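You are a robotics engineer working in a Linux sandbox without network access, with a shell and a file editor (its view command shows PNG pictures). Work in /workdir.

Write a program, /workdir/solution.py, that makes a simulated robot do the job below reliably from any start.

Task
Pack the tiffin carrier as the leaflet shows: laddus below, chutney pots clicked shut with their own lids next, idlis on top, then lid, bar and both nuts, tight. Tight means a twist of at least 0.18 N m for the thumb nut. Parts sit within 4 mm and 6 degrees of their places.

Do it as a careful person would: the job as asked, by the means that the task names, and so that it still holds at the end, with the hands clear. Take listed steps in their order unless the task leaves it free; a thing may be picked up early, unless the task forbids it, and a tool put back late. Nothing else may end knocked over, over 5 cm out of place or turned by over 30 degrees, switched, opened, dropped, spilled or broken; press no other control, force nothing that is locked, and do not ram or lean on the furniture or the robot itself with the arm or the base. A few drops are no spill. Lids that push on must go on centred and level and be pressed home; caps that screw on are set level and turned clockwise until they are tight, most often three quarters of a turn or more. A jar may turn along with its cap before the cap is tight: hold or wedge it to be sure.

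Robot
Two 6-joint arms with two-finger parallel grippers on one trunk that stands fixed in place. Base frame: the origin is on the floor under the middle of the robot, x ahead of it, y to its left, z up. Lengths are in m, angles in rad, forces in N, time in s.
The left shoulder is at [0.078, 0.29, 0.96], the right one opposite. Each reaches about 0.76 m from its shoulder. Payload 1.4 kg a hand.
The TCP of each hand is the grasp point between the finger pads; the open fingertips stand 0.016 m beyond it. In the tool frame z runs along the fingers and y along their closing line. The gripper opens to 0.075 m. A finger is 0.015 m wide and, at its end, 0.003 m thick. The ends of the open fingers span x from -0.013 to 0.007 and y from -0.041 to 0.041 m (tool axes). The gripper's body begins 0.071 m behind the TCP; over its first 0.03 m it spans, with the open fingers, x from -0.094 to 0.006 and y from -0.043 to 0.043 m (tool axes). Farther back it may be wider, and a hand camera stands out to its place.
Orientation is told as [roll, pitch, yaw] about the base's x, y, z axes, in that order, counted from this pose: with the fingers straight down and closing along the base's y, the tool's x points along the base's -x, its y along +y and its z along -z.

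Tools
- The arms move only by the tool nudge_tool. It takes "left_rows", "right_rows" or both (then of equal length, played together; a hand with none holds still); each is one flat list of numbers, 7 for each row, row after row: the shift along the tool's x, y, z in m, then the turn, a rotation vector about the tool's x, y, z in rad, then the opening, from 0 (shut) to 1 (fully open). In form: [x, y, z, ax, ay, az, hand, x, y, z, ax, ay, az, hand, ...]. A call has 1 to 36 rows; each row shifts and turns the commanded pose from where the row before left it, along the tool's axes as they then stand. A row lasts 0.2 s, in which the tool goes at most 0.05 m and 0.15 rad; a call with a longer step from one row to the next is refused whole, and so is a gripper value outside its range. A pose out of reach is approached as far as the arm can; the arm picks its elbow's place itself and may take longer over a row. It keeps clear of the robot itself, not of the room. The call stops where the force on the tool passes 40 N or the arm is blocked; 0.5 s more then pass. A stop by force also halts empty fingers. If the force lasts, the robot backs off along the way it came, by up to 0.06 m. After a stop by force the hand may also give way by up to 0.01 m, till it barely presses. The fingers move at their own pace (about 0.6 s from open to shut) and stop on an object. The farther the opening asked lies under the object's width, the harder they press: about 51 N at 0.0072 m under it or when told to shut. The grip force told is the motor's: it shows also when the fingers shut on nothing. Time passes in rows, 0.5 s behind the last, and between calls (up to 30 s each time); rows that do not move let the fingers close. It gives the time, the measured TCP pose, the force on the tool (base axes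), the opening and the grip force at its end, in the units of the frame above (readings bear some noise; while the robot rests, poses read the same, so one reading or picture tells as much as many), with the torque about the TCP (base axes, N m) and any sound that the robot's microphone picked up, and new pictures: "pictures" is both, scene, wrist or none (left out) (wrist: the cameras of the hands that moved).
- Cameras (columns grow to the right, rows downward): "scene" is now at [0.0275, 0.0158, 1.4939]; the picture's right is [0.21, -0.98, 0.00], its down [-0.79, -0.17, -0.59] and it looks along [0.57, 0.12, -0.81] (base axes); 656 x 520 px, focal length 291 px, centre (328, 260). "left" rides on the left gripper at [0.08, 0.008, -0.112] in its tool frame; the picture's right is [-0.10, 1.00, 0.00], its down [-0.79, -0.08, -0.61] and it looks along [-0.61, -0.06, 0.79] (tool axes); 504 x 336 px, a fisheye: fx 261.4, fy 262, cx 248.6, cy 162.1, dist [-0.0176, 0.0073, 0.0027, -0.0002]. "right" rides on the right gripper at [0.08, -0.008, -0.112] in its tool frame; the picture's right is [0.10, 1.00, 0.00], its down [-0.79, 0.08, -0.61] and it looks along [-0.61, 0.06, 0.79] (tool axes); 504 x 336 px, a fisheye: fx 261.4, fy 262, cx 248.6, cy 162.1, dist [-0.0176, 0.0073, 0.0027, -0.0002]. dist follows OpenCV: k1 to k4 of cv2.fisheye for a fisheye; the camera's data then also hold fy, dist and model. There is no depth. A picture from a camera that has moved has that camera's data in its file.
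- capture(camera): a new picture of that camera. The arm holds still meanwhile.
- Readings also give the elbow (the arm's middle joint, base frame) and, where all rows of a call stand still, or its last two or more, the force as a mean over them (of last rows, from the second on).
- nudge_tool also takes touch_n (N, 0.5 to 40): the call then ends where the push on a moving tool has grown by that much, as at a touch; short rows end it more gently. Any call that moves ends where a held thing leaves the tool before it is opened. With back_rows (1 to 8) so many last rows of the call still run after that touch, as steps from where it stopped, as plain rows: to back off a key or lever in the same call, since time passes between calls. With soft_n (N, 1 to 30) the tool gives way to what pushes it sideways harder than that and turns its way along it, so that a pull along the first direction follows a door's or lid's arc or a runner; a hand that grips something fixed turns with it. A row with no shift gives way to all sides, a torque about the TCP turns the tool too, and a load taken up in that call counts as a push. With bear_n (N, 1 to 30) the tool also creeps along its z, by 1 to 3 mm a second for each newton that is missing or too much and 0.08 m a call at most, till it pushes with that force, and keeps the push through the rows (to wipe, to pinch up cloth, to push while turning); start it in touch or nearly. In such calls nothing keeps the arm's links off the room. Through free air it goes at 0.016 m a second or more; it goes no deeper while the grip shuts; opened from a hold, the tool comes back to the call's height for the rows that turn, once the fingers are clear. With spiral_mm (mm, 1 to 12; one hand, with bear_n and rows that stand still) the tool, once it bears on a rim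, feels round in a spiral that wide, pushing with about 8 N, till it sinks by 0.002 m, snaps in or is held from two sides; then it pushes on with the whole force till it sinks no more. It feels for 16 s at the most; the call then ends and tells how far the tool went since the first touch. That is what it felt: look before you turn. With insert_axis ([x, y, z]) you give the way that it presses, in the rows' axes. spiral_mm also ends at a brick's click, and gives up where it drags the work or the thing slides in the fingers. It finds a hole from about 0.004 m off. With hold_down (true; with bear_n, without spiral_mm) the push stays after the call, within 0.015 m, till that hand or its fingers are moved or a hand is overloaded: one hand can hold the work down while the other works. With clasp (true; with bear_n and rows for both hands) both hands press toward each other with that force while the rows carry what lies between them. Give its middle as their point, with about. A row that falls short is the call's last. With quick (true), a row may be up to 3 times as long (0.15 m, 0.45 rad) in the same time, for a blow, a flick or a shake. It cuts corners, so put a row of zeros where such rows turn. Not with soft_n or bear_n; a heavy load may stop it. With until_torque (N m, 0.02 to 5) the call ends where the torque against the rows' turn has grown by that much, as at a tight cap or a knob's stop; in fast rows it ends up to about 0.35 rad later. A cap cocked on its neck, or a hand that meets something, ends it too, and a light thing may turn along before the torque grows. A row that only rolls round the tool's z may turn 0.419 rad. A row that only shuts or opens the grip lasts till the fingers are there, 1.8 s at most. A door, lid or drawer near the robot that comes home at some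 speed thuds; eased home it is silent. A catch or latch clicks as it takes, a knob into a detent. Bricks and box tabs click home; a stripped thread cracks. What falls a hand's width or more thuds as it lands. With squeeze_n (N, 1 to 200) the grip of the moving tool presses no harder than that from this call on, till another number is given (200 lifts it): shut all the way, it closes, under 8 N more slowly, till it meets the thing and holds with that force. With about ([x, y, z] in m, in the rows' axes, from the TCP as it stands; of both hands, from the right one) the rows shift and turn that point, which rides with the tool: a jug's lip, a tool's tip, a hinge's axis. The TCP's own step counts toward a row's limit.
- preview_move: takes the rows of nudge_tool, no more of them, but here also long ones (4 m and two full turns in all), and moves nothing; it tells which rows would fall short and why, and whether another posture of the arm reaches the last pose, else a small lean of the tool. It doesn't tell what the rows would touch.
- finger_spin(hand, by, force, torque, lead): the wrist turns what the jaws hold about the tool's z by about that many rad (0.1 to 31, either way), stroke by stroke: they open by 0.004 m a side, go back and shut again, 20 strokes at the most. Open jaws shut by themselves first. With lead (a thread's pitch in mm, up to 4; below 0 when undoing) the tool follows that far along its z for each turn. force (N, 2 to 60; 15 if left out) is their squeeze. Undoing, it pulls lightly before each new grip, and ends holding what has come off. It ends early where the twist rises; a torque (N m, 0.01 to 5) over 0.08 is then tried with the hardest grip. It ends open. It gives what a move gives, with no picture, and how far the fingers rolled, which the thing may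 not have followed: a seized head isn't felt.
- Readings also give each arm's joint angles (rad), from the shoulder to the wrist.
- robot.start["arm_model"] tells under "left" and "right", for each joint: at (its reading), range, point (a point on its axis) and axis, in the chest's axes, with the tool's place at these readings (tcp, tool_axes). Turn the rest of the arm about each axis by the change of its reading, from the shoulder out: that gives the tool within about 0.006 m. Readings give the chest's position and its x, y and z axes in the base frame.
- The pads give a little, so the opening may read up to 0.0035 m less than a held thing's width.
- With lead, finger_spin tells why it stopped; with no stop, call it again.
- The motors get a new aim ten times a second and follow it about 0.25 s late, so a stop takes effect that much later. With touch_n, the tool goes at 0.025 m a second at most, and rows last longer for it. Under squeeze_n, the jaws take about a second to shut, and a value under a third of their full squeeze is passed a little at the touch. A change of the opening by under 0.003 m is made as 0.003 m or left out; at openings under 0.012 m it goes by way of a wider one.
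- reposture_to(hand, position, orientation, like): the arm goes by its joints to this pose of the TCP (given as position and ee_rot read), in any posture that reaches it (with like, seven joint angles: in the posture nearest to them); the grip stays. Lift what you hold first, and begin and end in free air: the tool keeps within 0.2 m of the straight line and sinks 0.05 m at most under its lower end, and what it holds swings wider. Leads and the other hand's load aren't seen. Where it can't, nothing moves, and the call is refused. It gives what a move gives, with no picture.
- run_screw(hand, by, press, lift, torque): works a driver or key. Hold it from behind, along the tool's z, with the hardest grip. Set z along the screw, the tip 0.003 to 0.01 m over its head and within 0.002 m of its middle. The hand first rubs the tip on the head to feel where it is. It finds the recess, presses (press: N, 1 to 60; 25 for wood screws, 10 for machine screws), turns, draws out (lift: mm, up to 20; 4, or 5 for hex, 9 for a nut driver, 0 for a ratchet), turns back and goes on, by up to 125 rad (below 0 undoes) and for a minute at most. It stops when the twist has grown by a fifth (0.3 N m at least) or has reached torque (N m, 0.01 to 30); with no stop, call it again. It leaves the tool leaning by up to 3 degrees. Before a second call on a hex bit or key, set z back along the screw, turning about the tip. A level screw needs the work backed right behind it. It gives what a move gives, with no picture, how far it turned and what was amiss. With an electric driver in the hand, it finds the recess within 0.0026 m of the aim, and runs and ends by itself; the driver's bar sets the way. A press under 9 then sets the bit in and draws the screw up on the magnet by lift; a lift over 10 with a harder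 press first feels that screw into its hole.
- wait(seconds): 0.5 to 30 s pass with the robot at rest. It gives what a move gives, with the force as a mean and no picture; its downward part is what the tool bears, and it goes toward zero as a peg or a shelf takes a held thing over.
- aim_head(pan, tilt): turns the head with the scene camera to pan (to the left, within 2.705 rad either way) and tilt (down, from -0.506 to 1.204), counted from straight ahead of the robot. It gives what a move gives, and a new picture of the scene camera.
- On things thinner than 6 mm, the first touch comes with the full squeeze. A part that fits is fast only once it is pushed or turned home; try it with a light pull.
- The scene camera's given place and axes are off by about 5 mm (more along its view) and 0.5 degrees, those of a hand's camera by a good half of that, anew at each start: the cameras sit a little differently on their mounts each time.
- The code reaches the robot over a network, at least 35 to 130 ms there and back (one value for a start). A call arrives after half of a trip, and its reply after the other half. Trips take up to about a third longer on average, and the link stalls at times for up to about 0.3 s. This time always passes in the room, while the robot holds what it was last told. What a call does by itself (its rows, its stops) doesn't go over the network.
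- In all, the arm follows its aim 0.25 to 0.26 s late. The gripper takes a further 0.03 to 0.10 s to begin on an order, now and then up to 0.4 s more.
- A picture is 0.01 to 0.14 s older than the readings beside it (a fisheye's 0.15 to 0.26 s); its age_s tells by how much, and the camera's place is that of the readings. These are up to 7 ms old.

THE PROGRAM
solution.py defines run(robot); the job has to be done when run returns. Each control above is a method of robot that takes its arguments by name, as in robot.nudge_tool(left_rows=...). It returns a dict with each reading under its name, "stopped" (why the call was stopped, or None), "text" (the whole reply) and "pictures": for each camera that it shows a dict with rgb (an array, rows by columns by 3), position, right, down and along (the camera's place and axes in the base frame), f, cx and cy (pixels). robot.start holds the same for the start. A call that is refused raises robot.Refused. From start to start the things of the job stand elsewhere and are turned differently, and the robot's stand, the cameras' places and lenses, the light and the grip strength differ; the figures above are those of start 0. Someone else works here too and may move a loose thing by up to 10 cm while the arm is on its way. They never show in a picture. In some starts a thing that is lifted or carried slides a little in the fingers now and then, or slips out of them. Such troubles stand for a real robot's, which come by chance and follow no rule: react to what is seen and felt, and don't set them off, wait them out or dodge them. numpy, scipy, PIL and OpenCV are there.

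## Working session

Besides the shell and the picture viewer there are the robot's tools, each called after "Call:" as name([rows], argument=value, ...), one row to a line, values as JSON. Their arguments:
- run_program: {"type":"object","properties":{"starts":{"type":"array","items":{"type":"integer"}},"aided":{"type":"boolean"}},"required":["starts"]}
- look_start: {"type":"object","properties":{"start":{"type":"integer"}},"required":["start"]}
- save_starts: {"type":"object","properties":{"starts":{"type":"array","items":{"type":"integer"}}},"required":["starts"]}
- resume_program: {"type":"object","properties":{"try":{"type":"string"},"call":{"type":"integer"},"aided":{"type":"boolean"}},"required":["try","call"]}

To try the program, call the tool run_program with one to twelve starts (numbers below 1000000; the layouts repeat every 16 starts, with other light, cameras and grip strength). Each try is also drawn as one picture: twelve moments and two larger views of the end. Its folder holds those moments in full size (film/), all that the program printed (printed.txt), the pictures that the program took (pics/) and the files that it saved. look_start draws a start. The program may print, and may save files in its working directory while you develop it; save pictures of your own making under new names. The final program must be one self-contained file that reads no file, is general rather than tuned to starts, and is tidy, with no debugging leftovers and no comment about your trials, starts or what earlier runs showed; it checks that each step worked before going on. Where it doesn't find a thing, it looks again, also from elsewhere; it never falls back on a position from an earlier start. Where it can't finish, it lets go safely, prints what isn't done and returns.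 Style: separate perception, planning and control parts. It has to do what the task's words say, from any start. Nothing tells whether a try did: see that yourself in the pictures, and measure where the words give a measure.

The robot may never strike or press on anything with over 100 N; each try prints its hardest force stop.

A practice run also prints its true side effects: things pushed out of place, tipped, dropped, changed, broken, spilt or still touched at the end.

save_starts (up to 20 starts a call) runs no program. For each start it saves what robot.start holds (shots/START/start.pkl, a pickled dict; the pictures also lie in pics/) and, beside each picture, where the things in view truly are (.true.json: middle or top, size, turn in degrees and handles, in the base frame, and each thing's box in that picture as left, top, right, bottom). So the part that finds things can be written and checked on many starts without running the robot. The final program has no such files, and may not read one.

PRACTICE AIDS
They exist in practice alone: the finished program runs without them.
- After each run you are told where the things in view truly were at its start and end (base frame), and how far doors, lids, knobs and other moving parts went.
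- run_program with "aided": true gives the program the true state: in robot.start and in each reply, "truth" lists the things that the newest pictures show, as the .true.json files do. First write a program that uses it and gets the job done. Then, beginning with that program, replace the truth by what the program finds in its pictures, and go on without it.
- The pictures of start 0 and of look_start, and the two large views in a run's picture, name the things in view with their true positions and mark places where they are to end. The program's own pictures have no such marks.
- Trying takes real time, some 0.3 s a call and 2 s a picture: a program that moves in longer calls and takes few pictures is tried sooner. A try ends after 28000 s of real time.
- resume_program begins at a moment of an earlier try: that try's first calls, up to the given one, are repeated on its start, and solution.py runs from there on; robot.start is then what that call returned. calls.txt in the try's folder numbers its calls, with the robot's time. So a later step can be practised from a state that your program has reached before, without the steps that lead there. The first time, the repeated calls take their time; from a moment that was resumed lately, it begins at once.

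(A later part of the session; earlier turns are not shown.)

```bash
cd /workdir && cat src/c_parts.py src/d_picture.py
```

```text
# =====================================================================================
# The parts. Each has its origin in the middle of its underside and its x along the
# line of the rods. An outline is a list of edges: points, directions along the edge,
# outward directions, and the shade in which the part stands out from what lies behind.
# Its bulk is a list of upright cans: x, y, inner radius, outer radius, bottom, top.
# =====================================================================================

TABLE_Z = 0.74
TRAY_HALF_X, TRAY_HALF_Y, TRAY_RIM, TRAY_FLOOR = 0.160, 0.155, 0.0146, 0.004
ROD_X, ROD_R, ROD_TOP, THREAD_START = 0.0685, 0.0025, 0.181, 0.163
PLATE_R, PLATE_H, LUG_X, LUG_Y, LUG_H = 0.060, 0.004, 0.079, 0.010, 0.005
TIN_R, TIN_H, TIN_WALL, TIN_FLOOR, DIVIDER_H = 0.0586, 0.048, 0.002, 0.002, 0.014
EAR_R, HOLE_R, EAR_H, TIN_EAR_Z, LID_EAR_Z = 0.0088, 0.0035, 0.003, 0.0446, 0.0061
LID_R, LID_EDGE, KNOB_R, KNOB_TOP = 0.0586, 0.0037, 0.0169, 0.0185
LADDU_R, LADDU_CUP = 0.0172, 0.002
IDLI_R, IDLI_H, IDLI_ROUND = 0.0192, 0.023, 0.010
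POT_R, POT_FOOT, POT_H, SEAT_X, SEAT_R, SEAT_H = 0.0216, 0.0205, 0.0266, 0.026, 0.023, 0.005
CAP_R, CAP_H = 0.0245, 0.0093
BAR_X, BAR_Y, BAR_TOP, BAR_HOLE_R = 0.0795, 0.011, 0.016, 0.0035
HANDLE_X, HANDLE_R, HANDLE_Z, STAY_X = 0.021, 0.007, 0.048, 0.024
NUT_R, NUT_H, BORE_R = 0.011, 0.013, 0.0025


def ring(centre, radius, shade, count, arc=(0.0, 2 * np.pi), out=1):
    a = arc[0] + (arc[1] - arc[0]) * (np.arange(count) + 0.5) / count
    return centre + radius * heading(a), heading(a + np.pi / 2), out * heading(a), shade


def line(a, b, out, shade, count):
    a, b = np.asarray(a, float), np.asarray(b, float)
    t = (np.arange(count)[:, None] + 0.5) / count
    return a + t * (b - a), np.tile(unit(b - a), (count, 1)), np.tile(unit(out), (count, 1)), shade


def cylinder_sides(eye, a, b, radius, shade, count):
    """The two straight edges of a cylinder's silhouette."""
    axis = unit(b - a)
    toward = eye - a - axis * ((eye - a) @ axis)
    cosine = min(radius / np.linalg.norm(toward), 1.0)
    outs = [cosine * unit(toward) + s * np.sqrt(1 - cosine ** 2) * np.cross(axis, unit(toward)) for s in (1, -1)]
    return [line(a + radius * out, b + radius * out, out, shade, count) for out in outs]


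def rounded(eye, centre, radius, corner, shade, count):
    """Silhouette of a disc whose edge is rounded with the radius corner; a ball if both are equal."""
    view = unit(eye - centre)
    u = unit(np.cross(view, EX + 0.01 * EY))
    a = 2 * np.pi * np.arange(count)[:, None] / count
    out = np.cos(a) * u + np.sin(a) * np.cross(view, u)
    for _ in range(3):
        points = centre + (radius - corner) * unit(out * [1, 1, 0]) + corner * out
        rays = unit(eye - points)
        out = unit(out - rays * (out * rays).sum(1, keepdims=True))
    return points, np.cross(rays, out), out, shade


def upright_outline(eye, foot, top, height, shade):
    """Silhouette of a squat upright cylinder or cone."""
    a = bearing(eye)
    return [ring(EZ * height, top, shade, 22, (a + 1.7, a + 2 * np.pi - 1.7)),
            ring(EZ * 0.0, foot, shade, 18, (a - 1.35, a + 1.35))]


def ear_edges(z):
    edges = []
    for a in (0.0, np.pi):
        centre = ROD_X * heading(a) + EZ * z
        edges += [ring(centre, EAR_R, "steel", 18, (a - 2.2, a + 2.2)), ring(centre, HOLE_R, "steel", 10, out=-1)]
    return edges


def rim_edges(radius, z):
    return [ring(EZ * z, radius, "steel", 36, (a + 0.2, a + np.pi - 0.2)) for a in (0.0, np.pi)]


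class Part:
    name = ""
    period = None       # turn after which the part looks the same; None if it is round
    radius = 0.0
    height = 0.0
    face = 0.0          # height at which it shows as a patch of its colour
    colour = "grey"
    weight = 0.0

    def __repr__(self):
        return self.name

    def outline(self, eye):
        raise NotImplementedError

    def cans(self):
        return [(0, 0, 0, self.radius, 0, self.height)]


class Tray(Part):
    name, period, radius, height, colour = "tray", np.pi, TRAY_HALF_X, TRAY_RIM, "purple"

    def outline(self, eye):
        x, y, z, c = TRAY_HALF_X, TRAY_HALF_Y, TRAY_RIM, 0.025
        return ([line((s * x, c - y, z), (s * x, y - c, z), s * EX, "purple", 24) for s in (1, -1)]
                + [line((c - x, s * y, z), (x - c, s * y, z), s * EY, "purple", 24) for s in (1, -1)])

    def cans(self):
        return []


class Frame(Part):
    name, period, radius, height, face = "frame", np.pi, PLATE_R, PLATE_H, PLATE_H

    def outline(self, eye):
        edges = [ring(EZ * PLATE_H, PLATE_R, "steel", 30, (a + 0.3, a + np.pi - 0.3)) for a in (0.0, np.pi)]
        for s in (1, -1):
            edges.append(line((s * LUG_X, -LUG_Y, LUG_H), (s * LUG_X, LUG_Y, LUG_H), s * EX, "steel", 5))
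            edges += [line((s * (PLATE_R + 0.003), t * LUG_Y, LUG_H), (s * LUG_X, t * LUG_Y, LUG_H), t * EY, "steel", 5)
                      for t in (1, -1)]
            foot, far = s * ROD_X * EX, bearing(s * ROD_X * EX - eye)
            edges += cylinder_sides(eye, foot + EZ * THREAD_START, foot + EZ * (ROD_TOP - 0.001), ROD_R, "steel", 8)
            edges.append(ring(foot + EZ * ROD_TOP, ROD_R, "steel", 4, (far - 0.8, far + 0.8)))
        return edges

    def cans(self):
        return ([(0, 0, 0, PLATE_R, 0, PLATE_H)]
                + [(s * ROD_X, 0, 0, r, 0, z) for s in (1, -1) for r, z in ((LUG_Y, LUG_H), (ROD_R, ROD_TOP))])


class Tin(Part):
    name, period, radius, height, face = "tin", np.pi, TIN_R, TIN_H, TIN_H

    def outline(self, eye):
        return rim_edges(TIN_R, TIN_H) + ear_edges(TIN_EAR_Z)

    def cans(self):
        return ([(0, 0, TIN_R - TIN_WALL, TIN_R, 0, TIN_H), (0, 0, 0, TIN_R, 0, TIN_FLOOR)]
                + [(s * ROD_X, 0, HOLE_R, EAR_R, TIN_EAR_Z - EAR_H, TIN_EAR_Z) for s in (1, -1)])


class Lid(Part):
    name, period, radius, height, face = "lid", np.pi, LID_R, KNOB_TOP, LID_EDGE

    def outline(self, eye):
        return rim_edges(LID_R, LID_EDGE) + ear_edges(LID_EAR_Z)

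    def cans(self):
        return ([(0, 0, 0, LID_R, 0, LID_EDGE), (0, 0, 0, KNOB_R, 0, KNOB_TOP)]
                + [(s * ROD_X, 0, HOLE_R, EAR_R, LID_EAR_Z - EAR_H, LID_EAR_Z) for s in (1, -1)])


class Laddu(Part):
    name, radius, height, face, colour = "laddu", LADDU_R, 2 * LADDU_R, LADDU_R, "orange"

    def outline(self, eye):
        return [rounded(eye, EZ * LADDU_R, LADDU_R, LADDU_R, "orange", 32)]

    def cans(self):
        return [(0, 0, 0, LADDU_R * r, 0, LADDU_R * (1 + h)) for r, h in ((1, 0.4), (0.85, 0.75), (0.55, 1))]


class Idli(Part):
    name, radius, height, face, colour = "idli", IDLI_R, IDLI_H, IDLI_H / 2, "white"

    def outline(self, eye):
        return [rounded(eye, EZ * IDLI_H / 2, IDLI_R, IDLI_ROUND, "pale", 32)]

    def cans(self):
        return [(0, 0, 0, IDLI_R, 0, 0.7 * IDLI_H), (0, 0, 0, 0.75 * IDLI_R, 0, IDLI_H)]


class Pot(Part):
    radius, height, face = POT_R, POT_H, POT_H / 2

    def __init__(self, colour):
        self.name, self.colour = colour + " pot", colour

    def outline(self, eye):
        return upright_outline(eye, POT_FOOT, POT_R, POT_H, self.colour)


class Cap(Part):
    radius, height, face = CAP_R, CAP_H, CAP_H / 2

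    def __init__(self, colour):
        self.name, self.colour = colour + " pot lid", colour

    def outline(self, eye):
        return upright_outline(eye, CAP_R, CAP_R, CAP_H, self.colour)


class Bar(Part):
    name, period, radius, height, face = "bar", np.pi, BAR_Y, BAR_TOP, BAR_TOP

    def outline(self, eye):
        x, y, z = BAR_X, BAR_Y, BAR_TOP
        edges = [line((-x, s * y, z), (x, s * y, z), s * EY, "steel", 24) for s in (1, -1)]
        edges += [line((s * x, -y, z), (s * x, y, z), s * EX, "steel", 8) for s in (1, -1)]
        return edges

    def cans(self):
        return ([(x, 0, 0, BAR_Y, 0, BAR_TOP) for x in np.linspace(-ROD_X, ROD_X, 9)]
                + [(x, 0, 0, HANDLE_R, HANDLE_Z - HANDLE_R, HANDLE_Z + HANDLE_R) for x in np.linspace(-0.018, 0.018, 5)])


class Nut(Part):
    name, radius, height, face, colour = "nut", NUT_R, NUT_H, NUT_H / 2, "black"

    def outline(self, eye):
        return upright_outline(eye, NUT_R, NUT_R, NUT_H, "dark")


# =====================================================================================
# Perception 1: single pictures. Finds the edges of a part and fits its pose to them.
# =====================================================================================

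SHADES = {"orange": (0.7, 0.0, -0.7), "pale": (0.0, 0.7, -0.7), "green": (-0.5, 0.8, -0.3),
          "red": (0.8, -0.4, -0.4), "purple": (-0.5, -0.3, 0.8), "dark": (-0.4, -0.3, -0.7)}
SHADE_ROW = {name: i for i, name in enumerate([*SHADES, "steel"])}
TRAY_RGB = np.array([105.0, 92.0, 141.0])
HUES = {"purple": (0.13, 0.40), "wood": (0.33, -0.25), "orange": (0.56, -0.85), "red": (0.95, 0.0),
        "green": (-0.45, -0.5), "grey": (0.0, 0.0)}     # log of red and of blue over green
LEAST_CONTRAST = np.array([5.0, 2.5, 3.0, 4.0, 6.0, 7.0, 2.5])   # of an edge, for each shade
PIXEL_NOISE = 0.5


def joined(edges):
    points, along, out = (np.vstack([edge[i] for edge in edges]) for i in range(3))
    return points, along, out, np.concatenate([np.full(len(edge[0]), SHADE_ROW[edge[3]]) for edge in edges])


def hidden(points, eye, cans, margin):
    """Which points cannot be seen from the eye because a can, grown by the margin, is in the way."""
    if len(cans) == 0:
        return np.zeros(len(points), bool)
    d = (eye - points)[:, None]
    o = points[:, None, :2] - cans[:, :2]
    a, b, c = (d[..., :2] ** 2).sum(-1) + 1e-12, (o * d[..., :2]).sum(-1), (o ** 2).sum(-1)

    def crossing(radius):
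        root = np.sqrt(np.maximum(b * b - a * (c - np.maximum(radius, 0) ** 2), 0))
        return (-b - root) / a, (-b + root) / a

    rise = np.maximum(d[..., 2], 1e-6)
    first, last = crossing(cans[:, 3] + margin)
    first = np.maximum(np.maximum(first, (cans[:, 4] - margin - points[:, 2:]) / rise), 0)
    last = np.minimum(np.minimum(last, (cans[:, 5] + margin - points[:, 2:]) / rise), 1)
    bore_first, bore_last = crossing(np.where(cans[:, 2] > 0, cans[:, 2] - margin, 0))
    return ((first < last) & ~((first >= bore_first) & (last <= bore_last))).any(1)


def colour_gains(shot):
    """Gains that give the trays their usual colour, and the number of pixels they rest on."""
    rgb = cv2.GaussianBlur(np.asarray(shot["rgb"], np.float32)[..., :3], (0, 0), 1.5)
    r, g, b = np.moveaxis(np.log(rgb + 6), 2, 0)
    purple = (r + b - 2 * g > 0.3) & (b > r) & (g > 3.5)
    if purple.sum() < 500:
        return np.ones(3), 0
    return TRAY_RGB / np.median(rgb[purple], 0), int(purple.sum())


class Picture:
    def __init__(self, camera, shot, gains):
        self.camera = camera
        self.stated = camera_pose(shot)
        self.focal = np.array([shot["f"], shot.get("fy", shot["f"])], float)
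        self.centre = np.array([shot["cx"], shot["cy"]], float)
        self.fisheye = shot.get("dist")
        self.rgb = cv2.GaussianBlur(np.asarray(shot["rgb"], np.float32)[..., :3], (0, 0), 0.7) * np.float32(gains)
        chroma = np.linalg.norm(self.rgb - self.rgb.mean(2, keepdims=True), axis=2)
        self.shades = np.vstack([self.rgb @ np.float32(v) for v in SHADES.values()] + [-chroma])
        self.free = np.zeros(self.rgb.shape[:2], np.uint8)
        self.free[3:-3, 3:-3] = 1
        if self.fisheye is not None:
            v, u = np.indices(self.free.shape)
            self.free[np.hypot(u - self.centre[0], v - self.centre[1]) > self.focal[0]] = 0

    def lens(self, angle):
        square, k = np.minimum(angle ** 2, 2.5), self.fisheye
        return 1 + square * (k[0] + square * (k[1] + square * (k[2] + square * k[3])))

    def pixel(self, points):
        """Pixels of points that are given in the camera's frame."""
        if self.fisheye is None:
            return points[..., :2] / np.maximum(points[..., 2:], 1e-3) * self.focal + self.centre
        r = np.hypot(points[..., 0], points[..., 1]) + 1e-12
        angle = np.arctan2(r, points[..., 2])
        return points[..., :2] * (angle * self.lens(angle) / r)[..., None] * self.focal + self.centre

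    def ray(self, pixels):
        m = (np.asarray(pixels, float) - self.centre) / self.focal
        if self.fisheye is None:
            return unit(np.concatenate([m, np.ones_like(m[..., :1])], -1))
        angle = r = np.linalg.norm(m, axis=-1) + 1e-12
        for _ in range(4):
            angle = r / self.lens(angle)
        return np.concatenate([m * (np.sin(angle) / r)[..., None], np.cos(angle)[..., None]], -1)

    def cover(self, spheres, margin):
        """Marks what lies behind these spheres (camera's frame) as out of sight."""
        distance = np.linalg.norm(spheres[:, :3], axis=1)
        near = (spheres[:, 2] > 0.25 * distance) & (distance > 1.3 * spheres[:, 3])
        sizes = self.focal[0] * spheres[:, 3] / (distance if self.fisheye is not None else np.abs(spheres[:, 2]) + 1e-6)
        for at, size in zip(self.pixel(spheres[near, :3]), sizes[near]):
            cv2.circle(self.free, (int(round(at[0])), int(round(at[1]))), int(1.05 * size + margin), 0, -1)

    def index(self, pixels):
        return tuple(np.clip(np.round(pixels[..., i]), 0, self.free.shape[1 - i] - 1).astype(int) for i in (1, 0))

    def is_free(self, pixels):
        return self.free[self.index(pixels)] > 0

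    def has_colour(self, pixels, colour):
        rgb = self.rgb[self.index(pixels)]
        level, logs = rgb.mean(-1), np.log(rgb + 6)
        hue = logs[..., [0, 2]] - logs[..., 1:2]
        nearest = np.array(list(HUES))[np.linalg.norm(hue[..., None, :] - list(HUES.values()), axis=-1).argmin(-1)]
        if colour == "white":
            return (nearest == "grey") & (level > 115)
        if colour == "black":
            return ((nearest == "grey") | (nearest == "purple")) & (level < 60)
        return nearest == colour

    def line_strength(self, points, across):
        """How clearly a thin line runs through these points (camera's frame)."""
        at = [self.pixel(points + k * across) for k in (-0.003, -0.0007, 0.0007, 0.003)]
        levels = np.log(np.array([self.rgb[self.index(a)].mean(-1) + 10 for a in at]))
        return np.abs(np.diff(levels, axis=0)).sum(0) - np.abs(levels[0] - levels[3]), self.is_free(at[1])

    def shade_at(self, pixels, rows):
        rows_each = self.free.shape[0]
        v = np.clip(pixels[..., 1], 0, rows_each - 1) + rows * rows_each
        return cv2.remap(self.shades, np.float32(pixels[..., 0]), np.float32(v), cv2.INTER_LINEAR,
                         borderMode=cv2.BORDER_REPLICATE)

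    def project_edges(self, points, along, out):
        """Pixels, tangents and outward normals of edge points given in the camera's frame."""
        at = self.pixel(points)
        tangent = unit(self.pixel(points + 1e-4 * along) - at)
        normal = tangent[..., ::-1] * [1, -1]
        normal *= np.sign((normal * (self.pixel(points + 1e-4 * out) - at)).sum(-1, keepdims=True) + 1e-15)
        return at, tangent, normal

    def seek_edges(self, at, tangent, normal, rows, reach):
        """How far outward the best edge lies from each pixel, within reach; NaN where there is none."""
        steps = np.arange(-reach - 1.5, reach + 1.6, 0.5)
        scan = at[:, None] + steps[:, None] * normal[:, None]
        profile = sum(self.shade_at(scan + k * tangent[:, None], rows[:, None]) for k in (-1.2, 0.0, 1.2)) / 3
        fall, steps = (profile[:, :-4] - profile[:, 4:]) / 2, steps[3:-3]
        before, middle, after = fall[:, :-2], fall[:, 1:-1], fall[:, 2:]
        peak = (middle >= before) & (middle > after) & (middle > LEAST_CONTRAST[rows, None]) & self.is_free(scan[:, 3:-3])
        score = np.where(peak, middle, 0) * np.exp(-0.5 * (steps / reach) ** 2)
        best = np.arange(len(at)), score.argmax(1)
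        fine = 0.25 * (before - after)[best] / np.minimum((before - 2 * middle + after)[best], -1e-6)
        return np.where(score[best] > 0, steps[best[1]] + fine, np.nan)


class Sighting:
    """The pose of a part in the camera's frame, fitted to its edges in one picture."""

    def __init__(self, picture, part, guess, doubt, shown):
        self.pose, self.support, self.share = guess, 0, 0.0
        self.expected = 0
        reach = None
        while reach != 2.0:
            R = self.pose[:3, :3]
            points, along, out, rows = (a[shown] for a in joined(part.outline(inverse(self.pose)[:3, 3])))
            seen = apply(self.pose, points)
            at, tangent, normal = picture.project_edges(seen, along @ R.T, out @ R.T)
            scale = picture.focal[0] / np.linalg.norm(seen, axis=1)
            if reach is None:
                reach = self.first_reach(points, scale, doubt)
            else:
                reach = max(0.6 * reach, 2.0)
            free = picture.is_free(at)
            offset = picture.seek_edges(at, tangent, normal, rows, reach)
            found = free & ~np.isnan(offset)
            self.expected = int(free.sum())
            if found.sum() < 6:
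                return
            edge = at[found] + offset[found, None] * normal[found]
            planes = unit(np.cross(picture.ray(edge), along[found] @ R.T))
            planes *= (np.sign((planes * (out[found] @ R.T)).sum(1)) * scale[found])[:, None]
            spacing = np.median(np.linalg.norm(np.diff(at, axis=0), axis=1))
            for width in (reach / 2, reach / 3, max(reach / 5, 0.6)):
                miss = (planes * apply(self.pose, points[found])).sum(1)
                local = planes @ self.pose[:3, :3]
                J = np.c_[local, np.cross(points[found], local)]
                weight = min(spacing / 3, 1.0) / (1 + (miss / (2 * width)) ** 2) ** 2 / max(width * 0.8, PIXEL_NOISE) ** 2
                H, slope = self.information(J, miss, weight, normal[found])
                moved = move_of(inverse(guess) @ self.pose)
                step = doubt @ np.linalg.solve(np.eye(6) + H @ doubt, H @ moved - slope) - moved
                self.pose = guess @ small_move(moved + step)
        values, axes = np.linalg.eigh(H)
        sure = values > 1e-9 * values[-1]
        self.rows = (axes[:, sure] * np.sqrt(values[sure])).T
        self.rest = -(axes[:, sure] / np.sqrt(values[sure])).T @ (slope + H @ step)
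        self.support = int((np.abs(miss + J @ step) < 0.8).sum())
        self.share = self.support / self.expected

    @staticmethod
    def first_reach(points, scale, doubt):
        spread = [np.trace(G @ doubt @ G.T) for G in (np.c_[np.eye(3), -skew(p)] for p in points[::7])]
        return float(np.clip(2.0 * np.sqrt(max(spread)) * np.median(scale), 3.5, 40.0))

    @staticmethod
    def information(J, miss, weight, normals):
        """Normal equations, less what a common bias of the edges or of the shape could explain."""
        bias = np.c_[0.25 * np.ones(len(J)), 0.12 * normals, J * np.r_[[0.00012] * 3, [0.002] * 3]]
        A = np.c_[J, miss]
        cross = A.T @ (bias * weight[:, None])
        M = A.T @ (A * weight[:, None]) - cross @ np.linalg.solve(np.eye(9) + bias.T @ (bias * weight[:, None]), cross.T)
        return M[:6, :6], M[:6, 6]
```

```bash
cd /workdir && cat src/e_world.py src/f_plan.py
```

```text
# =====================================================================================
# Perception 2: the world. One Kalman filter holds the errors of both arms, of the scene
# camera and of every thing's pose, so each picture calibrates the robot as well.
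# =====================================================================================

HANDS = ("left", "right")
CELL = 0.002
GOOD_SHARE = 0.5


def other_hand(hand):
    return HANDS[1 - HANDS.index(hand)]


def on_level(shift, yaw):
    """Spread of a pose that may change only by sliding on a level top."""
    return np.array([shift, shift, 0.0, 0.0, 0.0, yaw])


def all_round(shift, angle):
    return np.array([shift] * 3 + [angle] * 3)


class Thing:
    def __init__(self, part, T, slot):
        self.part = part
        self.pose = T           # in the holder's tool frame while it is held, else in the base frame
        self.slot = slot
        self.holder = None
        self.packed = False     # moves along with the frame
        self.covered = False    # no longer worth looking for
        self.lost = False
        self.sight = "unseen"   # in the last picture: "seen", "missed" or "unseen"
        self.share = 0.0
        self.credit = 0         # times seen, less times missed

    def __repr__(self):
        return self.part.name


class World:
    def __init__(self, start):
        self.arms = {hand: ArmModel(start, hand) for hand in HANDS}
        self.slots = {"left": slice(0, 36), "right": slice(36, 72), "scene": slice(72, 78)}
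        self.doubt = np.diag(np.r_[ArmModel.SPREAD, ArmModel.SPREAD, 0.005, 0.005, 0.008, [0.01] * 3] ** 2)
        self.scene_error = np.zeros(6)
        self.last_q = {hand: arm.q for hand, arm in self.arms.items()}
        self.gains = {camera: (np.ones(3), 0) for camera in self.slots}
        self.things = []

    # ---- state ----

    def add(self, part, T, spread):
        n = len(self.doubt)
        self.things.append(Thing(part, T, slice(n, n + 6)))
        self.doubt = np.pad(self.doubt, (0, 6))
        self.doubt[n:, n:] = np.diag(spread ** 2)
        return self.things[-1]

    def remove(self, thing):
        self.things.remove(thing)
        self.doubt[thing.slot] = 0
        self.doubt[:, thing.slot] = 0

    def start_over(self, hand):
        """Forgets what was learnt about an arm."""
        slot = self.slots[hand]
        self.arms[hand].errors = ArmModel.USUAL.copy()
        self.doubt[slot] = 0
        self.doubt[:, slot] = 0
        self.doubt[slot, slot] = np.diag(ArmModel.SPREAD ** 2)

    def all(self, kind):
        return [thing for thing in self.things if isinstance(thing.part, kind)]

    def where(self, thing):
        return self.arms[thing.holder].tool() @ thing.pose if thing.holder else thing.pose

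    def camera(self, picture):
        if picture.camera == "scene":
            return picture.stated @ small_move(self.scene_error)
        return self.arms[picture.camera].camera()

    def cans(self, without=(), kinds=Part):
        """Bulk of the things, in the base frame."""
        rows = [np.zeros((0, 6))]
        for thing in self.all(kinds):
            cans = np.array(thing.part.cans(), float).reshape(-1, 6)
            if thing not in without and not thing.lost:
                feet = apply(self.where(thing), cans[:, [0, 1, 4]])
                rows.append(np.c_[feet[:, :2], cans[:, 2:4], feet[:, 2], feet[:, 2] + cans[:, 5] - cans[:, 4]])
        return np.vstack(rows)

    def ground(self, point):
        """Height of the tray or table under a point."""
        for tray in self.all(Tray):
            x, y, _ = np.abs(apply(inverse(tray.pose), point))
            if x < TRAY_HALF_X and y < TRAY_HALF_Y:
                return TABLE_Z + TRAY_FLOOR
        return TABLE_Z

    def hand_motion(self, hand):
        J = np.zeros((6, len(self.doubt)))
        if hand:
            J[:, self.slots[hand]] = self.arms[hand].sensitivity()
        return J

    def camera_motion(self, picture):
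        J = self.hand_motion(picture.camera if picture.camera in HANDS else None)
        last = self.slots[picture.camera].stop
        J[:, last - 6:last] = adjoint(self.camera(picture))
        return J

    def relative_motion(self, thing, motion):
        """How a thing moves (in its own frame) with the state, against something that has this motion."""
        J = adjoint(inverse(self.where(thing))) @ (self.hand_motion(thing.holder) - motion)
        J[:, thing.slot] += np.eye(6)
        return J

    def correct(self, x):
        for hand, arm in self.arms.items():
            arm.errors = arm.errors + x[self.slots[hand]]
        self.scene_error = self.scene_error + x[self.slots["scene"]]
        for thing in self.things:
            thing.pose = thing.pose @ small_move(x[thing.slot])

    def loosen(self, things, spread, about_pose=None):
        """These things may have moved together by so much, in the axes of a pose (else of the first)."""
        about_pose = self.where(things[0]) if about_pose is None else about_pose
        G = np.zeros((len(self.doubt), 6))
        for thing in things:
            G[thing.slot] = adjoint(inverse(self.where(thing)) @ about_pose) * spread
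        self.doubt += G @ G.T

    def group(self, thing):
        return [thing] + [other for other in self.things if thing.packed and other.packed and other is not thing]

    def hand_over(self, thing, holder):
        """Lets a thing ride with a hand, or with the table if the holder is None."""
        T, J = self.where(thing), self.relative_motion(thing, self.hand_motion(holder))
        self.doubt[thing.slot] = J @ self.doubt
        self.doubt[:, thing.slot] = self.doubt @ J.T
        thing.holder = holder
        thing.pose = inverse(self.arms[holder].tool()) @ T if holder else T

    def put(self, thing, T, spread):
        """Sets a thing's pose (base frame) afresh."""
        thing.pose, thing.holder, thing.lost = T, None, False
        self.doubt[thing.slot] = 0
        self.doubt[:, thing.slot] = 0
        self.doubt[thing.slot, thing.slot] = np.diag(spread ** 2)

    def let_drift(self):
        """What the arm models do not explain changes as the arms move."""
        for hand, arm in self.arms.items():
            keep = 0.98 * np.exp(-np.linalg.norm((arm.q - self.last_q[hand]) * [3, 3, 3, 2, 2, 1]))
            index = np.arange(len(self.doubt))[self.slots[hand]][ArmModel.DRIFT]
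            arm.errors[ArmModel.DRIFT] *= keep
            self.doubt[index] *= keep
            self.doubt[:, index] *= keep
            self.doubt[index, index] += (1 - keep ** 2) * ArmModel.DRIFT_SPREAD ** 2
            self.last_q[hand] = arm.q

    # ---- pictures ----

    def develop(self, camera, shot):
        """Makes a picture of a shot: colours balanced, the robot masked out."""
        (old, weight), (new, count) = self.gains[camera], colour_gains(shot)
        if count:
            self.gains[camera] = (old * weight + new * count) / (weight + count), weight + count
        picture = Picture(camera, shot, self.gains[camera][0])
        self.let_drift()
        to_camera = inverse(self.camera(picture))
        for hand, arm in self.arms.items():
            if hand == camera:
                picture.cover(carried(to_camera @ arm.tool(), hand_spheres(arm.opening)[:-len(CAMERA_BOOM)]), 4)
            else:
                picture.cover(carried(to_camera, arm.spheres()), 5)
        return picture

    def shown(self, picture, part, T, without):
        """Which points of a part's outline are in plain view at this pose."""
        camera = self.camera(picture)
        eye = apply(inverse(T), camera[:3, 3])
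        points = joined(part.outline(eye))[0]
        seen = apply(inverse(camera) @ T, points)
        shown = (seen[:, 2] > 0.02) & (np.linalg.norm(seen, axis=1) < (1.5 if picture.camera == "scene" else 0.55))
        if (shown & picture.is_free(picture.pixel(seen))).sum() < 8:
            return np.zeros(len(points), bool)
        if part.period:
            shown &= ~hidden(points, eye, np.array(part.cans()), -0.0007)
        return shown & ~hidden(apply(T, points) + 0.0015 * EZ, camera[:3, 3], self.cans(without), 0.001)

    def observe(self, picture, tries=1):
        """Fits every known thing in the picture, the surest first, and learns from each."""
        for thing in sorted(self.things, key=lambda t: (t.holder != picture.camera, -t.part.radius)):
            thing.sight = "unseen"
            if not (thing.covered or thing.lost):
                self.track(picture, thing, tries)

    def track(self, picture, thing, tries=1):
        shown = self.shown(picture, thing.part, self.where(thing), [thing])
        if not shown.any():
            return
        J = self.relative_motion(thing, self.camera_motion(picture))
        doubt = J @ self.doubt @ J.T + np.diag(on_level(0.001, 0.015 if thing.part.period else 0.0) ** 2)
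        guess = inverse(self.camera(picture)) @ self.where(thing)
        best, dice = None, np.random.default_rng(0)
        for attempt in range(tries):
            off = dice.multivariate_normal(np.zeros(6), doubt, check_valid="ignore") * (attempt > 0)
            sighting = Sighting(picture, thing.part, guess @ small_move(off), doubt, shown)
            if best is None or sighting.support > best.support:
                best = sighting
            if best.share > 0.7:
                break
        thing.share = best.share
        if best.expected < max(12, 0.2 * len(shown)):
            return
        if best.share >= GOOD_SHARE:
            thing.sight = "seen"
            thing.credit += 1
            self.fuse(picture, thing, best)
        elif best.share < 0.35:
            thing.sight = "missed"
            thing.credit -= 1

    def fuse(self, picture, thing, sighting):
        def linearised():
            miss = move_of(inverse(self.where(thing)) @ self.camera(picture) @ sighting.pose)
            H = sighting.rows @ self.relative_motion(thing, self.camera_motion(picture))
            return sighting.rows @ miss + sighting.rest, H, H @ self.doubt @ H.T + np.eye(len(H))

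        miss, H, S = linearised()
        if miss @ np.linalg.solve(S, miss) > 30:
            if thing.holder:
                self.loosen([thing], all_round(0.002, 0.04))
            elif thing.packed:
                self.loosen(self.group(thing), on_level(0.002, 0.02))
                self.loosen([thing], all_round(0.0005, 0.005))
            else:
                self.loosen([thing], on_level(0.003, 0.03 if thing.part.period else 0.0))
            miss, H, S = linearised()
        noise = max(1.0, miss @ np.linalg.solve(S, miss) / 12)
        x = np.zeros(len(self.doubt))
        for _ in range(2):
            miss, H, S = linearised()
            gain = np.linalg.solve(S + (noise ** 2 - 1) * np.eye(len(H)), H @ self.doubt).T
            step = gain @ (miss + H @ x) - x
            self.correct(step)
            x += step
        self.doubt -= gain @ H @ self.doubt
        self.doubt = (self.doubt + self.doubt.T) / 2

    # ---- finding things afresh ----

    def top_view(self, picture, colour, centre, half):
        """Cells on a level through the centre: their places, which have the colour, which are in view."""
        ticks = np.arange(-half, half, CELL)
        places = (grid(ticks, ticks, [0.0]) + centre).reshape(len(ticks), len(ticks), 3)
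        seen = apply(inverse(self.camera(picture)), places)
        at = picture.pixel(seen)
        free = picture.is_free(at) & (seen[..., 2] > 0.02)
        return places, np.float32(free & picture.has_colour(at, colour)), np.float32(free)

    def find_trays(self, picture):
        """Poses of the trays that show in the picture."""
        places, purple, _ = self.top_view(picture, "purple", np.array([0.55, 0.0, TABLE_Z + TRAY_RIM]), 0.85)
        purple = cv2.morphologyEx(np.uint8(purple), cv2.MORPH_OPEN, np.ones((3, 3), np.uint8))
        labels, count = ndimage.label(ndimage.binary_closing(purple, iterations=3))
        poses = []
        for label in range(1, count + 1):
            points = np.float32(places[labels == label][:, :2])
            if len(points) * CELL ** 2 > 0.025:
                (x, y), size, angle = cv2.minAreaRect(points)
                if 0.27 < min(size) and max(size) < 0.38:
                    poses.append(flat_pose(x, y, TABLE_Z, wrap(np.radians(angle), np.pi / 2)))
        return poses

    def patches(self, picture, part, centre, half):
        """Places and turns at which a patch of the part's colour has about its shape, the best first."""
        places, coloured, free = self.top_view(picture, part.colour, centre + EZ * part.face, half + 0.09)
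        cans = np.array(part.cans(), float)
        size = int((np.abs(cans[:, 0]) + cans[:, 3]).max() / CELL) + 6
        cells = grid(*[np.arange(-size, size + 1) * CELL] * 2, [0.0])
        yaws = np.arange(0, part.period, np.pi / 18) if part.period else [0.0]
        scores = []
        for yaw in yaws:
            local = cells @ turn(EZ * yaw)
            outside = (np.linalg.norm(local[:, None, :2] - cans[:, :2], axis=2) - cans[:, 3]).min(1)
            score = 0.0
            for sign, kernel in ((1, (outside < 0) & (outside > -0.025)), (-1, (outside > 0.003) & (outside < 0.011))):
                kernel = np.float32(kernel.reshape(2 * size + 1, -1)) / kernel.sum()
                score += sign * cv2.filter2D(coloured, -1, kernel) / np.maximum(cv2.filter2D(free, -1, kernel), 0.6)
            scores.append(score)
        best = np.max(scores, 0)
        near = np.abs(places - centre)[..., :2].max(-1) < half
        peaks = np.argwhere(near & (best > 0.22) & (best >= ndimage.maximum_filter(best, 11)))
        peaks = sorted(map(tuple, peaks), key=lambda cell: -best[cell])[:10]
        return [(places[cell], yaws[np.argmax([score[cell] for score in scores])]) for cell in peaks]

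    def is_vacant(self, part, T):
        return not any(self.overlaps(part, T, other.part, other.pose) for other in self.things
                       if not (other.lost or other.holder))

    def find(self, picture, part, centre, half, level=None):
        """Poses at which a part that is not yet known shows near a place, the clearest first."""
        level_at = self.ground if level is None else lambda point: level
        found = []
        for place, yaw in self.patches(picture, part, np.r_[centre[:2], level_at(centre)], half):
            T = flat_pose(*place[:2], level_at(place), yaw)
            if not self.is_vacant(part, T):
                continue
            camera, shown = self.camera(picture), self.shown(picture, part, T, [])
            if shown.sum() < 0.4 * len(shown):
                continue
            doubt = np.diag(np.array([0.004, 0.004, 0.001, 0.004, 0.004, 0.1 if part.period else 0.0]) ** 2)
            sighting = Sighting(picture, part, inverse(camera) @ T, doubt, shown)
            if sighting.share > 0.6 and sighting.expected > 0.4 * len(shown):
                T = camera @ sighting.pose
                found.append((sighting.support, flat_pose(*T[:2, 3], level_at(place), yaw_of(T))))
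        return [T for _, T in sorted(found, key=lambda pair: -pair[0])]

    @staticmethod
    def overlaps(part, T, other, other_T):
        if isinstance(other, Tray) or not -other.height + 0.005 < other_T[2, 3] - T[2, 3] < part.height - 0.005:
            return False
        return any(np.linalg.norm((apply(other_T, [x, y, 0]) - T[:3, 3])[:2]) < 0.8 * (r + part.radius)
                   for x, y, _, r, _, _ in other.cans() if not (other.height > part.height + 0.01 and r > 0.05
                                                                and T[2, 3] > other_T[2, 3] + 0.001))

    def seat_evidence(self, picture, tin):
        """Positive where a tin shows the two seats of the pots, negative where it shows dividers."""
        T = inverse(self.camera(picture)) @ self.where(tin)
        eye = inverse(T)[:3, 3]
        seats = [ring(np.array([s * SEAT_X, 0, SEAT_H]), SEAT_R, "steel", 40) for s in (1, -1)]
        walls = [line(-0.05 * a + EZ * DIVIDER_H, 0.05 * a + EZ * DIVIDER_H, b, "steel", 40) for a, b in ((EX, EY), (EY, EX))]
        means = []
        for points, _, out, _ in (joined(seats), joined(walls)):
            strength, free = picture.line_strength(apply(T, points), out @ T[:3, :3].T)
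            free &= ~hidden(points, eye, np.array(tin.part.cans()), 0.001)
            if free.sum() < 20:
                return 0.0
            means.append(np.median(strength[free]))
        return float(means[0] - means[1])


# =====================================================================================
# Planning: room for the hand, ways between poses, viewpoints, and how to hold things.
# A hand pose is planned as x, y, z, roll, pitch, yaw (see hand_pose).
# =====================================================================================

AMPLE_ROOM = 0.03
ARM_LENGTH = 0.3        # weighs a turn of the hand against a shift
TRUNK_FRONT, TRUNK_TOP = 0.10, 1.0
SIDE_ROOM = {"left": 0.25, "right": 0.10}   # how far past the outer edge of the trays an arm may swing
BACK_ROOM = 0.07                            # and how far past their far edge


def spheres_round(cans):
    """Small spheres along the lower and upper edges of cans."""
    rings = [ring(np.array([x, y, z]), r - 0.002, "", max(6, int(r / 0.0016)))[0]
             for x, y, _, r, bottom, top in cans for z in {bottom + 0.002, max(top - 0.002, bottom + 0.002)}]
    points = np.vstack(rings)
    return np.c_[points, np.full(len(points), 0.002)]


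def distance_to_cans(spheres, cans):
    """Least gap between each set of spheres and the cans, which count as standing on the table."""
    flat = np.float32(spheres.reshape(-1, 4))
    gaps = np.full(len(flat), AMPLE_ROOM, np.float32)
    index = np.arange(len(flat))
    x, y, z, r = flat.T
    for cx, cy, inner, outer, _, top in np.float32(cans[np.argsort(-cans[:, 5])]):
        low = z - r < top + AMPLE_ROOM
        if not low.all():
            index, x, y, z, r = (a[low] for a in (index, x, y, z, r))
        rho = np.sqrt((x - cx) ** 2 + (y - cy) ** 2)
        near = np.flatnonzero(rho - r < outer + AMPLE_ROOM)
        side = np.maximum(rho[near] - outer, inner - rho[near] if inner > 0 else -1)
        above = z[near] - top
        here = np.hypot(np.maximum(side, 0), np.maximum(above, 0)) + np.minimum(np.maximum(side, above), 0) - r[near]
        gaps[index[near]] = np.minimum(gaps[index[near]], here)
    return gaps.reshape(spheres.shape[:-1]).min(-1)


def path_length(way):
    steps = np.diff(way, axis=-2)
    return np.maximum(np.linalg.norm(steps[..., :3], axis=-1), ARM_LENGTH * np.linalg.norm(steps[..., 3:], axis=-1))


def subdivided(way, parts):
    t = (np.arange(parts) / parts)[:, None]
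    legs = way[..., :-1, None, :] * (1 - t) + way[..., 1:, None, :] * t
    return np.concatenate([legs.reshape(way.shape[:-2] + (-1, 6)), way[..., -1:, :]], -2)


class Planner:
    def __init__(self, world):
        self.world = world
        self.unknown_top = TABLE_Z + ROD_TOP     # things not found yet may stand this high
        self.dice = np.random.default_rng(0)

    def load(self, hand):
        """Spheres round what the hand holds, in its tool frame."""
        held = [thing for thing in self.world.things if thing.holder == hand]
        return np.vstack([np.zeros((0, 4))] + [carried(t.pose, spheres_round(t.part.cans())) for t in held])

    def obstacles(self, hand, without=()):
        world = self.world
        cans = [world.cans([*without] + [thing for thing in world.things if thing.holder == hand])]
        x, y = np.linspace(-1, 1, 21) * (TRAY_HALF_X - 0.006), np.linspace(-1, 1, 21) * (TRAY_HALF_Y - 0.006)
        rim = np.vstack([grid(x, y[[0, -1]], [0]), grid(x[[0, -1]], y, [0])])
        for tray in world.all(Tray):
            cans.append(np.c_[apply(tray.pose, rim)[:, :2], np.tile([0, 0.008, 0, TABLE_Z + TRAY_RIM - 0.004], (len(rim), 1))])
        cans.append([[*arm.kin.shoulder[:2], 0, 0.055, 0, 1.05] for arm in world.arms.values()])
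        return np.vstack(cans)

    def room(self, hand, T, opening, cans, load=np.zeros((0, 4))):
        """For each of a stack of hand poses: the least gap to anything, and the joints' slack."""
        arm = self.world.arms[hand]
        q = arm.solve(T)
        slack, gaps = arm.kin.slack(q), np.full(T.shape[:-2], -AMPLE_ROOM)
        reached = slack > -0.2
        own = carried(T[reached], np.vstack([hand_spheres(opening), load]))
        links = arm.link_spheres(q[reached])
        lowest = (own[..., 2] - own[..., 3]).min(-1)
        over_table = lowest - self.unknown_top
        over_table = np.where((self.unknown_top > TABLE_Z) | (over_table < 0), over_table, 3 * over_table)
        trunk = (np.maximum(own[..., 0] - TRUNK_FRONT, own[..., 2] - TRUNK_TOP) - own[..., 3]).min(-1)
        whole = np.concatenate([own[:, ::6], own[:, -len(load) - 12:], links], 1)
        gaps[reached] = np.min([distance_to_cans(own, cans), distance_to_cans(links[:, 9:], cans), over_table, trunk,
                                self.inside_bounds(whole), self.from_other_arm(hand, whole)], 0)
        return gaps, slack

    def inside_bounds(self, spheres):
        trays = np.array([tray.pose[:2, 3] for tray in self.world.all(Tray)])
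        if len(trays) < 2:
            return np.full(len(spheres), AMPLE_ROOM)
        x, y, z, r = np.moveaxis(spheres, -1, 0)
        left = trays[:, 1].max() + TRAY_HALF_Y + SIDE_ROOM["left"] - y
        right = y - (trays[:, 1].min() - TRAY_HALF_Y - SIDE_ROOM["right"])
        back = trays[:, 0].max() + TRAY_HALF_X + BACK_ROOM - x
        return (np.minimum(np.minimum(left, right), back) - r).min(-1) + 0.02

    def from_other_arm(self, hand, spheres):
        other = self.world.arms[other_hand(hand)].spheres()
        other = np.vstack([other[:-30:5], other[-30:]])
        gaps = np.full(len(spheres), AMPLE_ROOM)
        near = np.flatnonzero(np.abs(spheres[..., 1, None] - np.percentile(other[:, 1], [0, 50, 100])).min((1, 2)) < 0.14)
        for chunk in np.array_split(near, len(near) // 200 + 1):
            part = spheres[chunk]
            squares = ((part[..., :3] ** 2).sum(-1)[..., None] + (other[:, :3] ** 2).sum(-1)
                       - 2 * part[..., :3] @ other[:, :3].T)
            gaps[chunk] = (np.sqrt(np.abs(squares)) - part[..., 3:] - other[:, 3]).min((1, 2), initial=1.0) - 0.01
        return gaps

    def route(self, hand, goal, opening):
        """Corners of a clear way from where the hand is to the goal; a load is kept about level."""
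        ends = np.array([hand_coordinates(self.world.arms[hand].tool()), hand_coordinates(goal)])
        cans, load = self.obstacles(hand), self.load(hand)
        end_gaps, end_slack = self.room(hand, hand_pose(ends), opening, cans, load)
        if end_slack[1] < -0.02:
            raise Setback(f"the {hand} hand cannot reach that far")
        end_slack = np.maximum(end_slack, -0.05)

        def fault(ways, parts):
            poses = subdivided(ways, parts)
            gaps, slack = self.room(hand, hand_pose(poses), opening, cans, load)
            away = [np.linalg.norm(poses[..., :3] - end[:3], axis=-1) for end in ends]
            wanted = np.minimum(np.minimum(*(g - 0.002 + 0.2 * d for g, d in zip(end_gaps, away))), 0.018)
            return np.maximum((wanted - gaps).max(-1), 0) + 0.4 * np.maximum(min(0.06, *end_slack) - 0.005 - slack.min(-1), 0)

        if fault(ends[None], 30)[0] == 0:
            return ends
        middle = ends + [[0.15], [-0.15]] * (ends[1] - ends[0]) + [0, 0, 0.03, 0, 0, 0]
        spread = np.tile([0.06, 0.05, 0.05, 0.0, 0.05 if len(load) else 0.2, 0.3], (2, 1))
        best, least = None, np.inf
        for round_ in range(9):
            corners = middle + spread * self.dice.normal(size=(50, 2, 6)) * self.dice.uniform(0.2, 1.2, (50, 1, 1))
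            ways = np.concatenate([np.tile(ends[:1], (50, 1, 1)), corners, np.tile(ends[1:], (50, 1, 1))], 1)
            faults = fault(ways, 10)
            costs = 40 * faults + path_length(ways).sum(-1)
            order = np.argsort(costs)
            if costs[order[0]] < least:
                best, least, left_over = ways[order[0]], costs[order[0]], faults[order[0]]
            if left_over == 0 and round_ >= 1:
                break
            middle, spread = (best[1:3] + corners[order[:5]].mean(0)) / 2, spread * 0.85
        if left_over > 0.008:
            raise Setback(f"the {hand} hand finds no clear way")
        return best

    def timed(self, hand, way, opening, pace):
        """One pose for each row: slow where there is little room and toward the ends."""
        dense = subdivided(way, 24)
        along = np.r_[0, np.cumsum(path_length(dense))]
        gaps = self.room(hand, hand_pose(dense), opening, self.obstacles(hand), self.load(hand))[0]
        limits = np.clip(gaps, min(0.006, pace), pace)
        limits = (limits + 0.4 * np.abs(along[:, None] - along)).min(1)
        marks = [0.0]
        while marks[-1] < along[-1]:
            ease = min(0.004 + 0.7 * marks[-1], 0.0012 + 0.55 * (along[-1] - marks[-1]))
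            marks.append(min(marks[-1] + min(np.interp(marks[-1], along, limits), ease), along[-1]))
        return hand_pose(np.array([np.interp(marks[1:] or [0.0], along, column) for column in dense.T]).T)

    def viewpoints(self, hand, point, distances, count, opening=MAX_OPENING):
        """Hand poses, as unlike each other as may be, from which its camera has a point in plain view."""
        arm, n = self.world.arms[hand], 1200
        outward = bearing(point - arm.kin.shoulder)
        draw = self.dice.uniform
        R = (about(2, outward + draw(-0.4, 0.4, n)) @ about(1, -draw(-0.2, 0.6, n)) @ about(0, draw(-0.25, 0.25, n))
             @ about(2, draw(-1.3, 1.3, n)) @ FINGERS_DOWN)
        T = np.tile(np.eye(4), (n, 1, 1))
        T[:, :3, :3] = R
        T[:, :3, 3] = point - R @ arm.mount()[:3, 3] - (R @ unit([-0.33, 0, 0.94])) * draw(*distances, (n, 1))
        T = T[arm.slack(T) > 0.1]
        T = T[self.room(hand, T, opening, self.obstacles(hand), self.load(hand))[0] > 0.025]
        if len(T) == 0:
            return []
        q = arm.solve(T) * [2, 2, 2, 1.5, 1.5, 0.7]
        chosen = [np.linalg.norm(q - np.median(q, 0), axis=1).argmin()]
        while len(chosen) < count:
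            chosen.append(np.linalg.norm(q[:, None] - q[chosen], axis=2).min(1).argmax())
        tour = chosen[:1]
        while set(chosen) - set(tour):
            tour.append(min(set(chosen) - set(tour), key=lambda i: np.linalg.norm(q[i] - q[tour[-1]])))
        return list(T[tour])

    def ease(self, hand, T, opening, cans, lift, load=np.zeros((0, 4))):
        """How well poses suit the hand, as a gap in m: room round it, and reach there and lifted."""
        arm = self.world.arms[hand]
        raised = T.copy()
        raised[..., 2, 3] += lift
        ease = 0.1 * np.minimum(arm.slack(T), arm.slack(raised) + 0.02) - 0.001
        fit = ease > 0
        ease[fit] = np.minimum(ease[fit], self.room(hand, T[fit], opening, cans, load)[0])
        return ease
```

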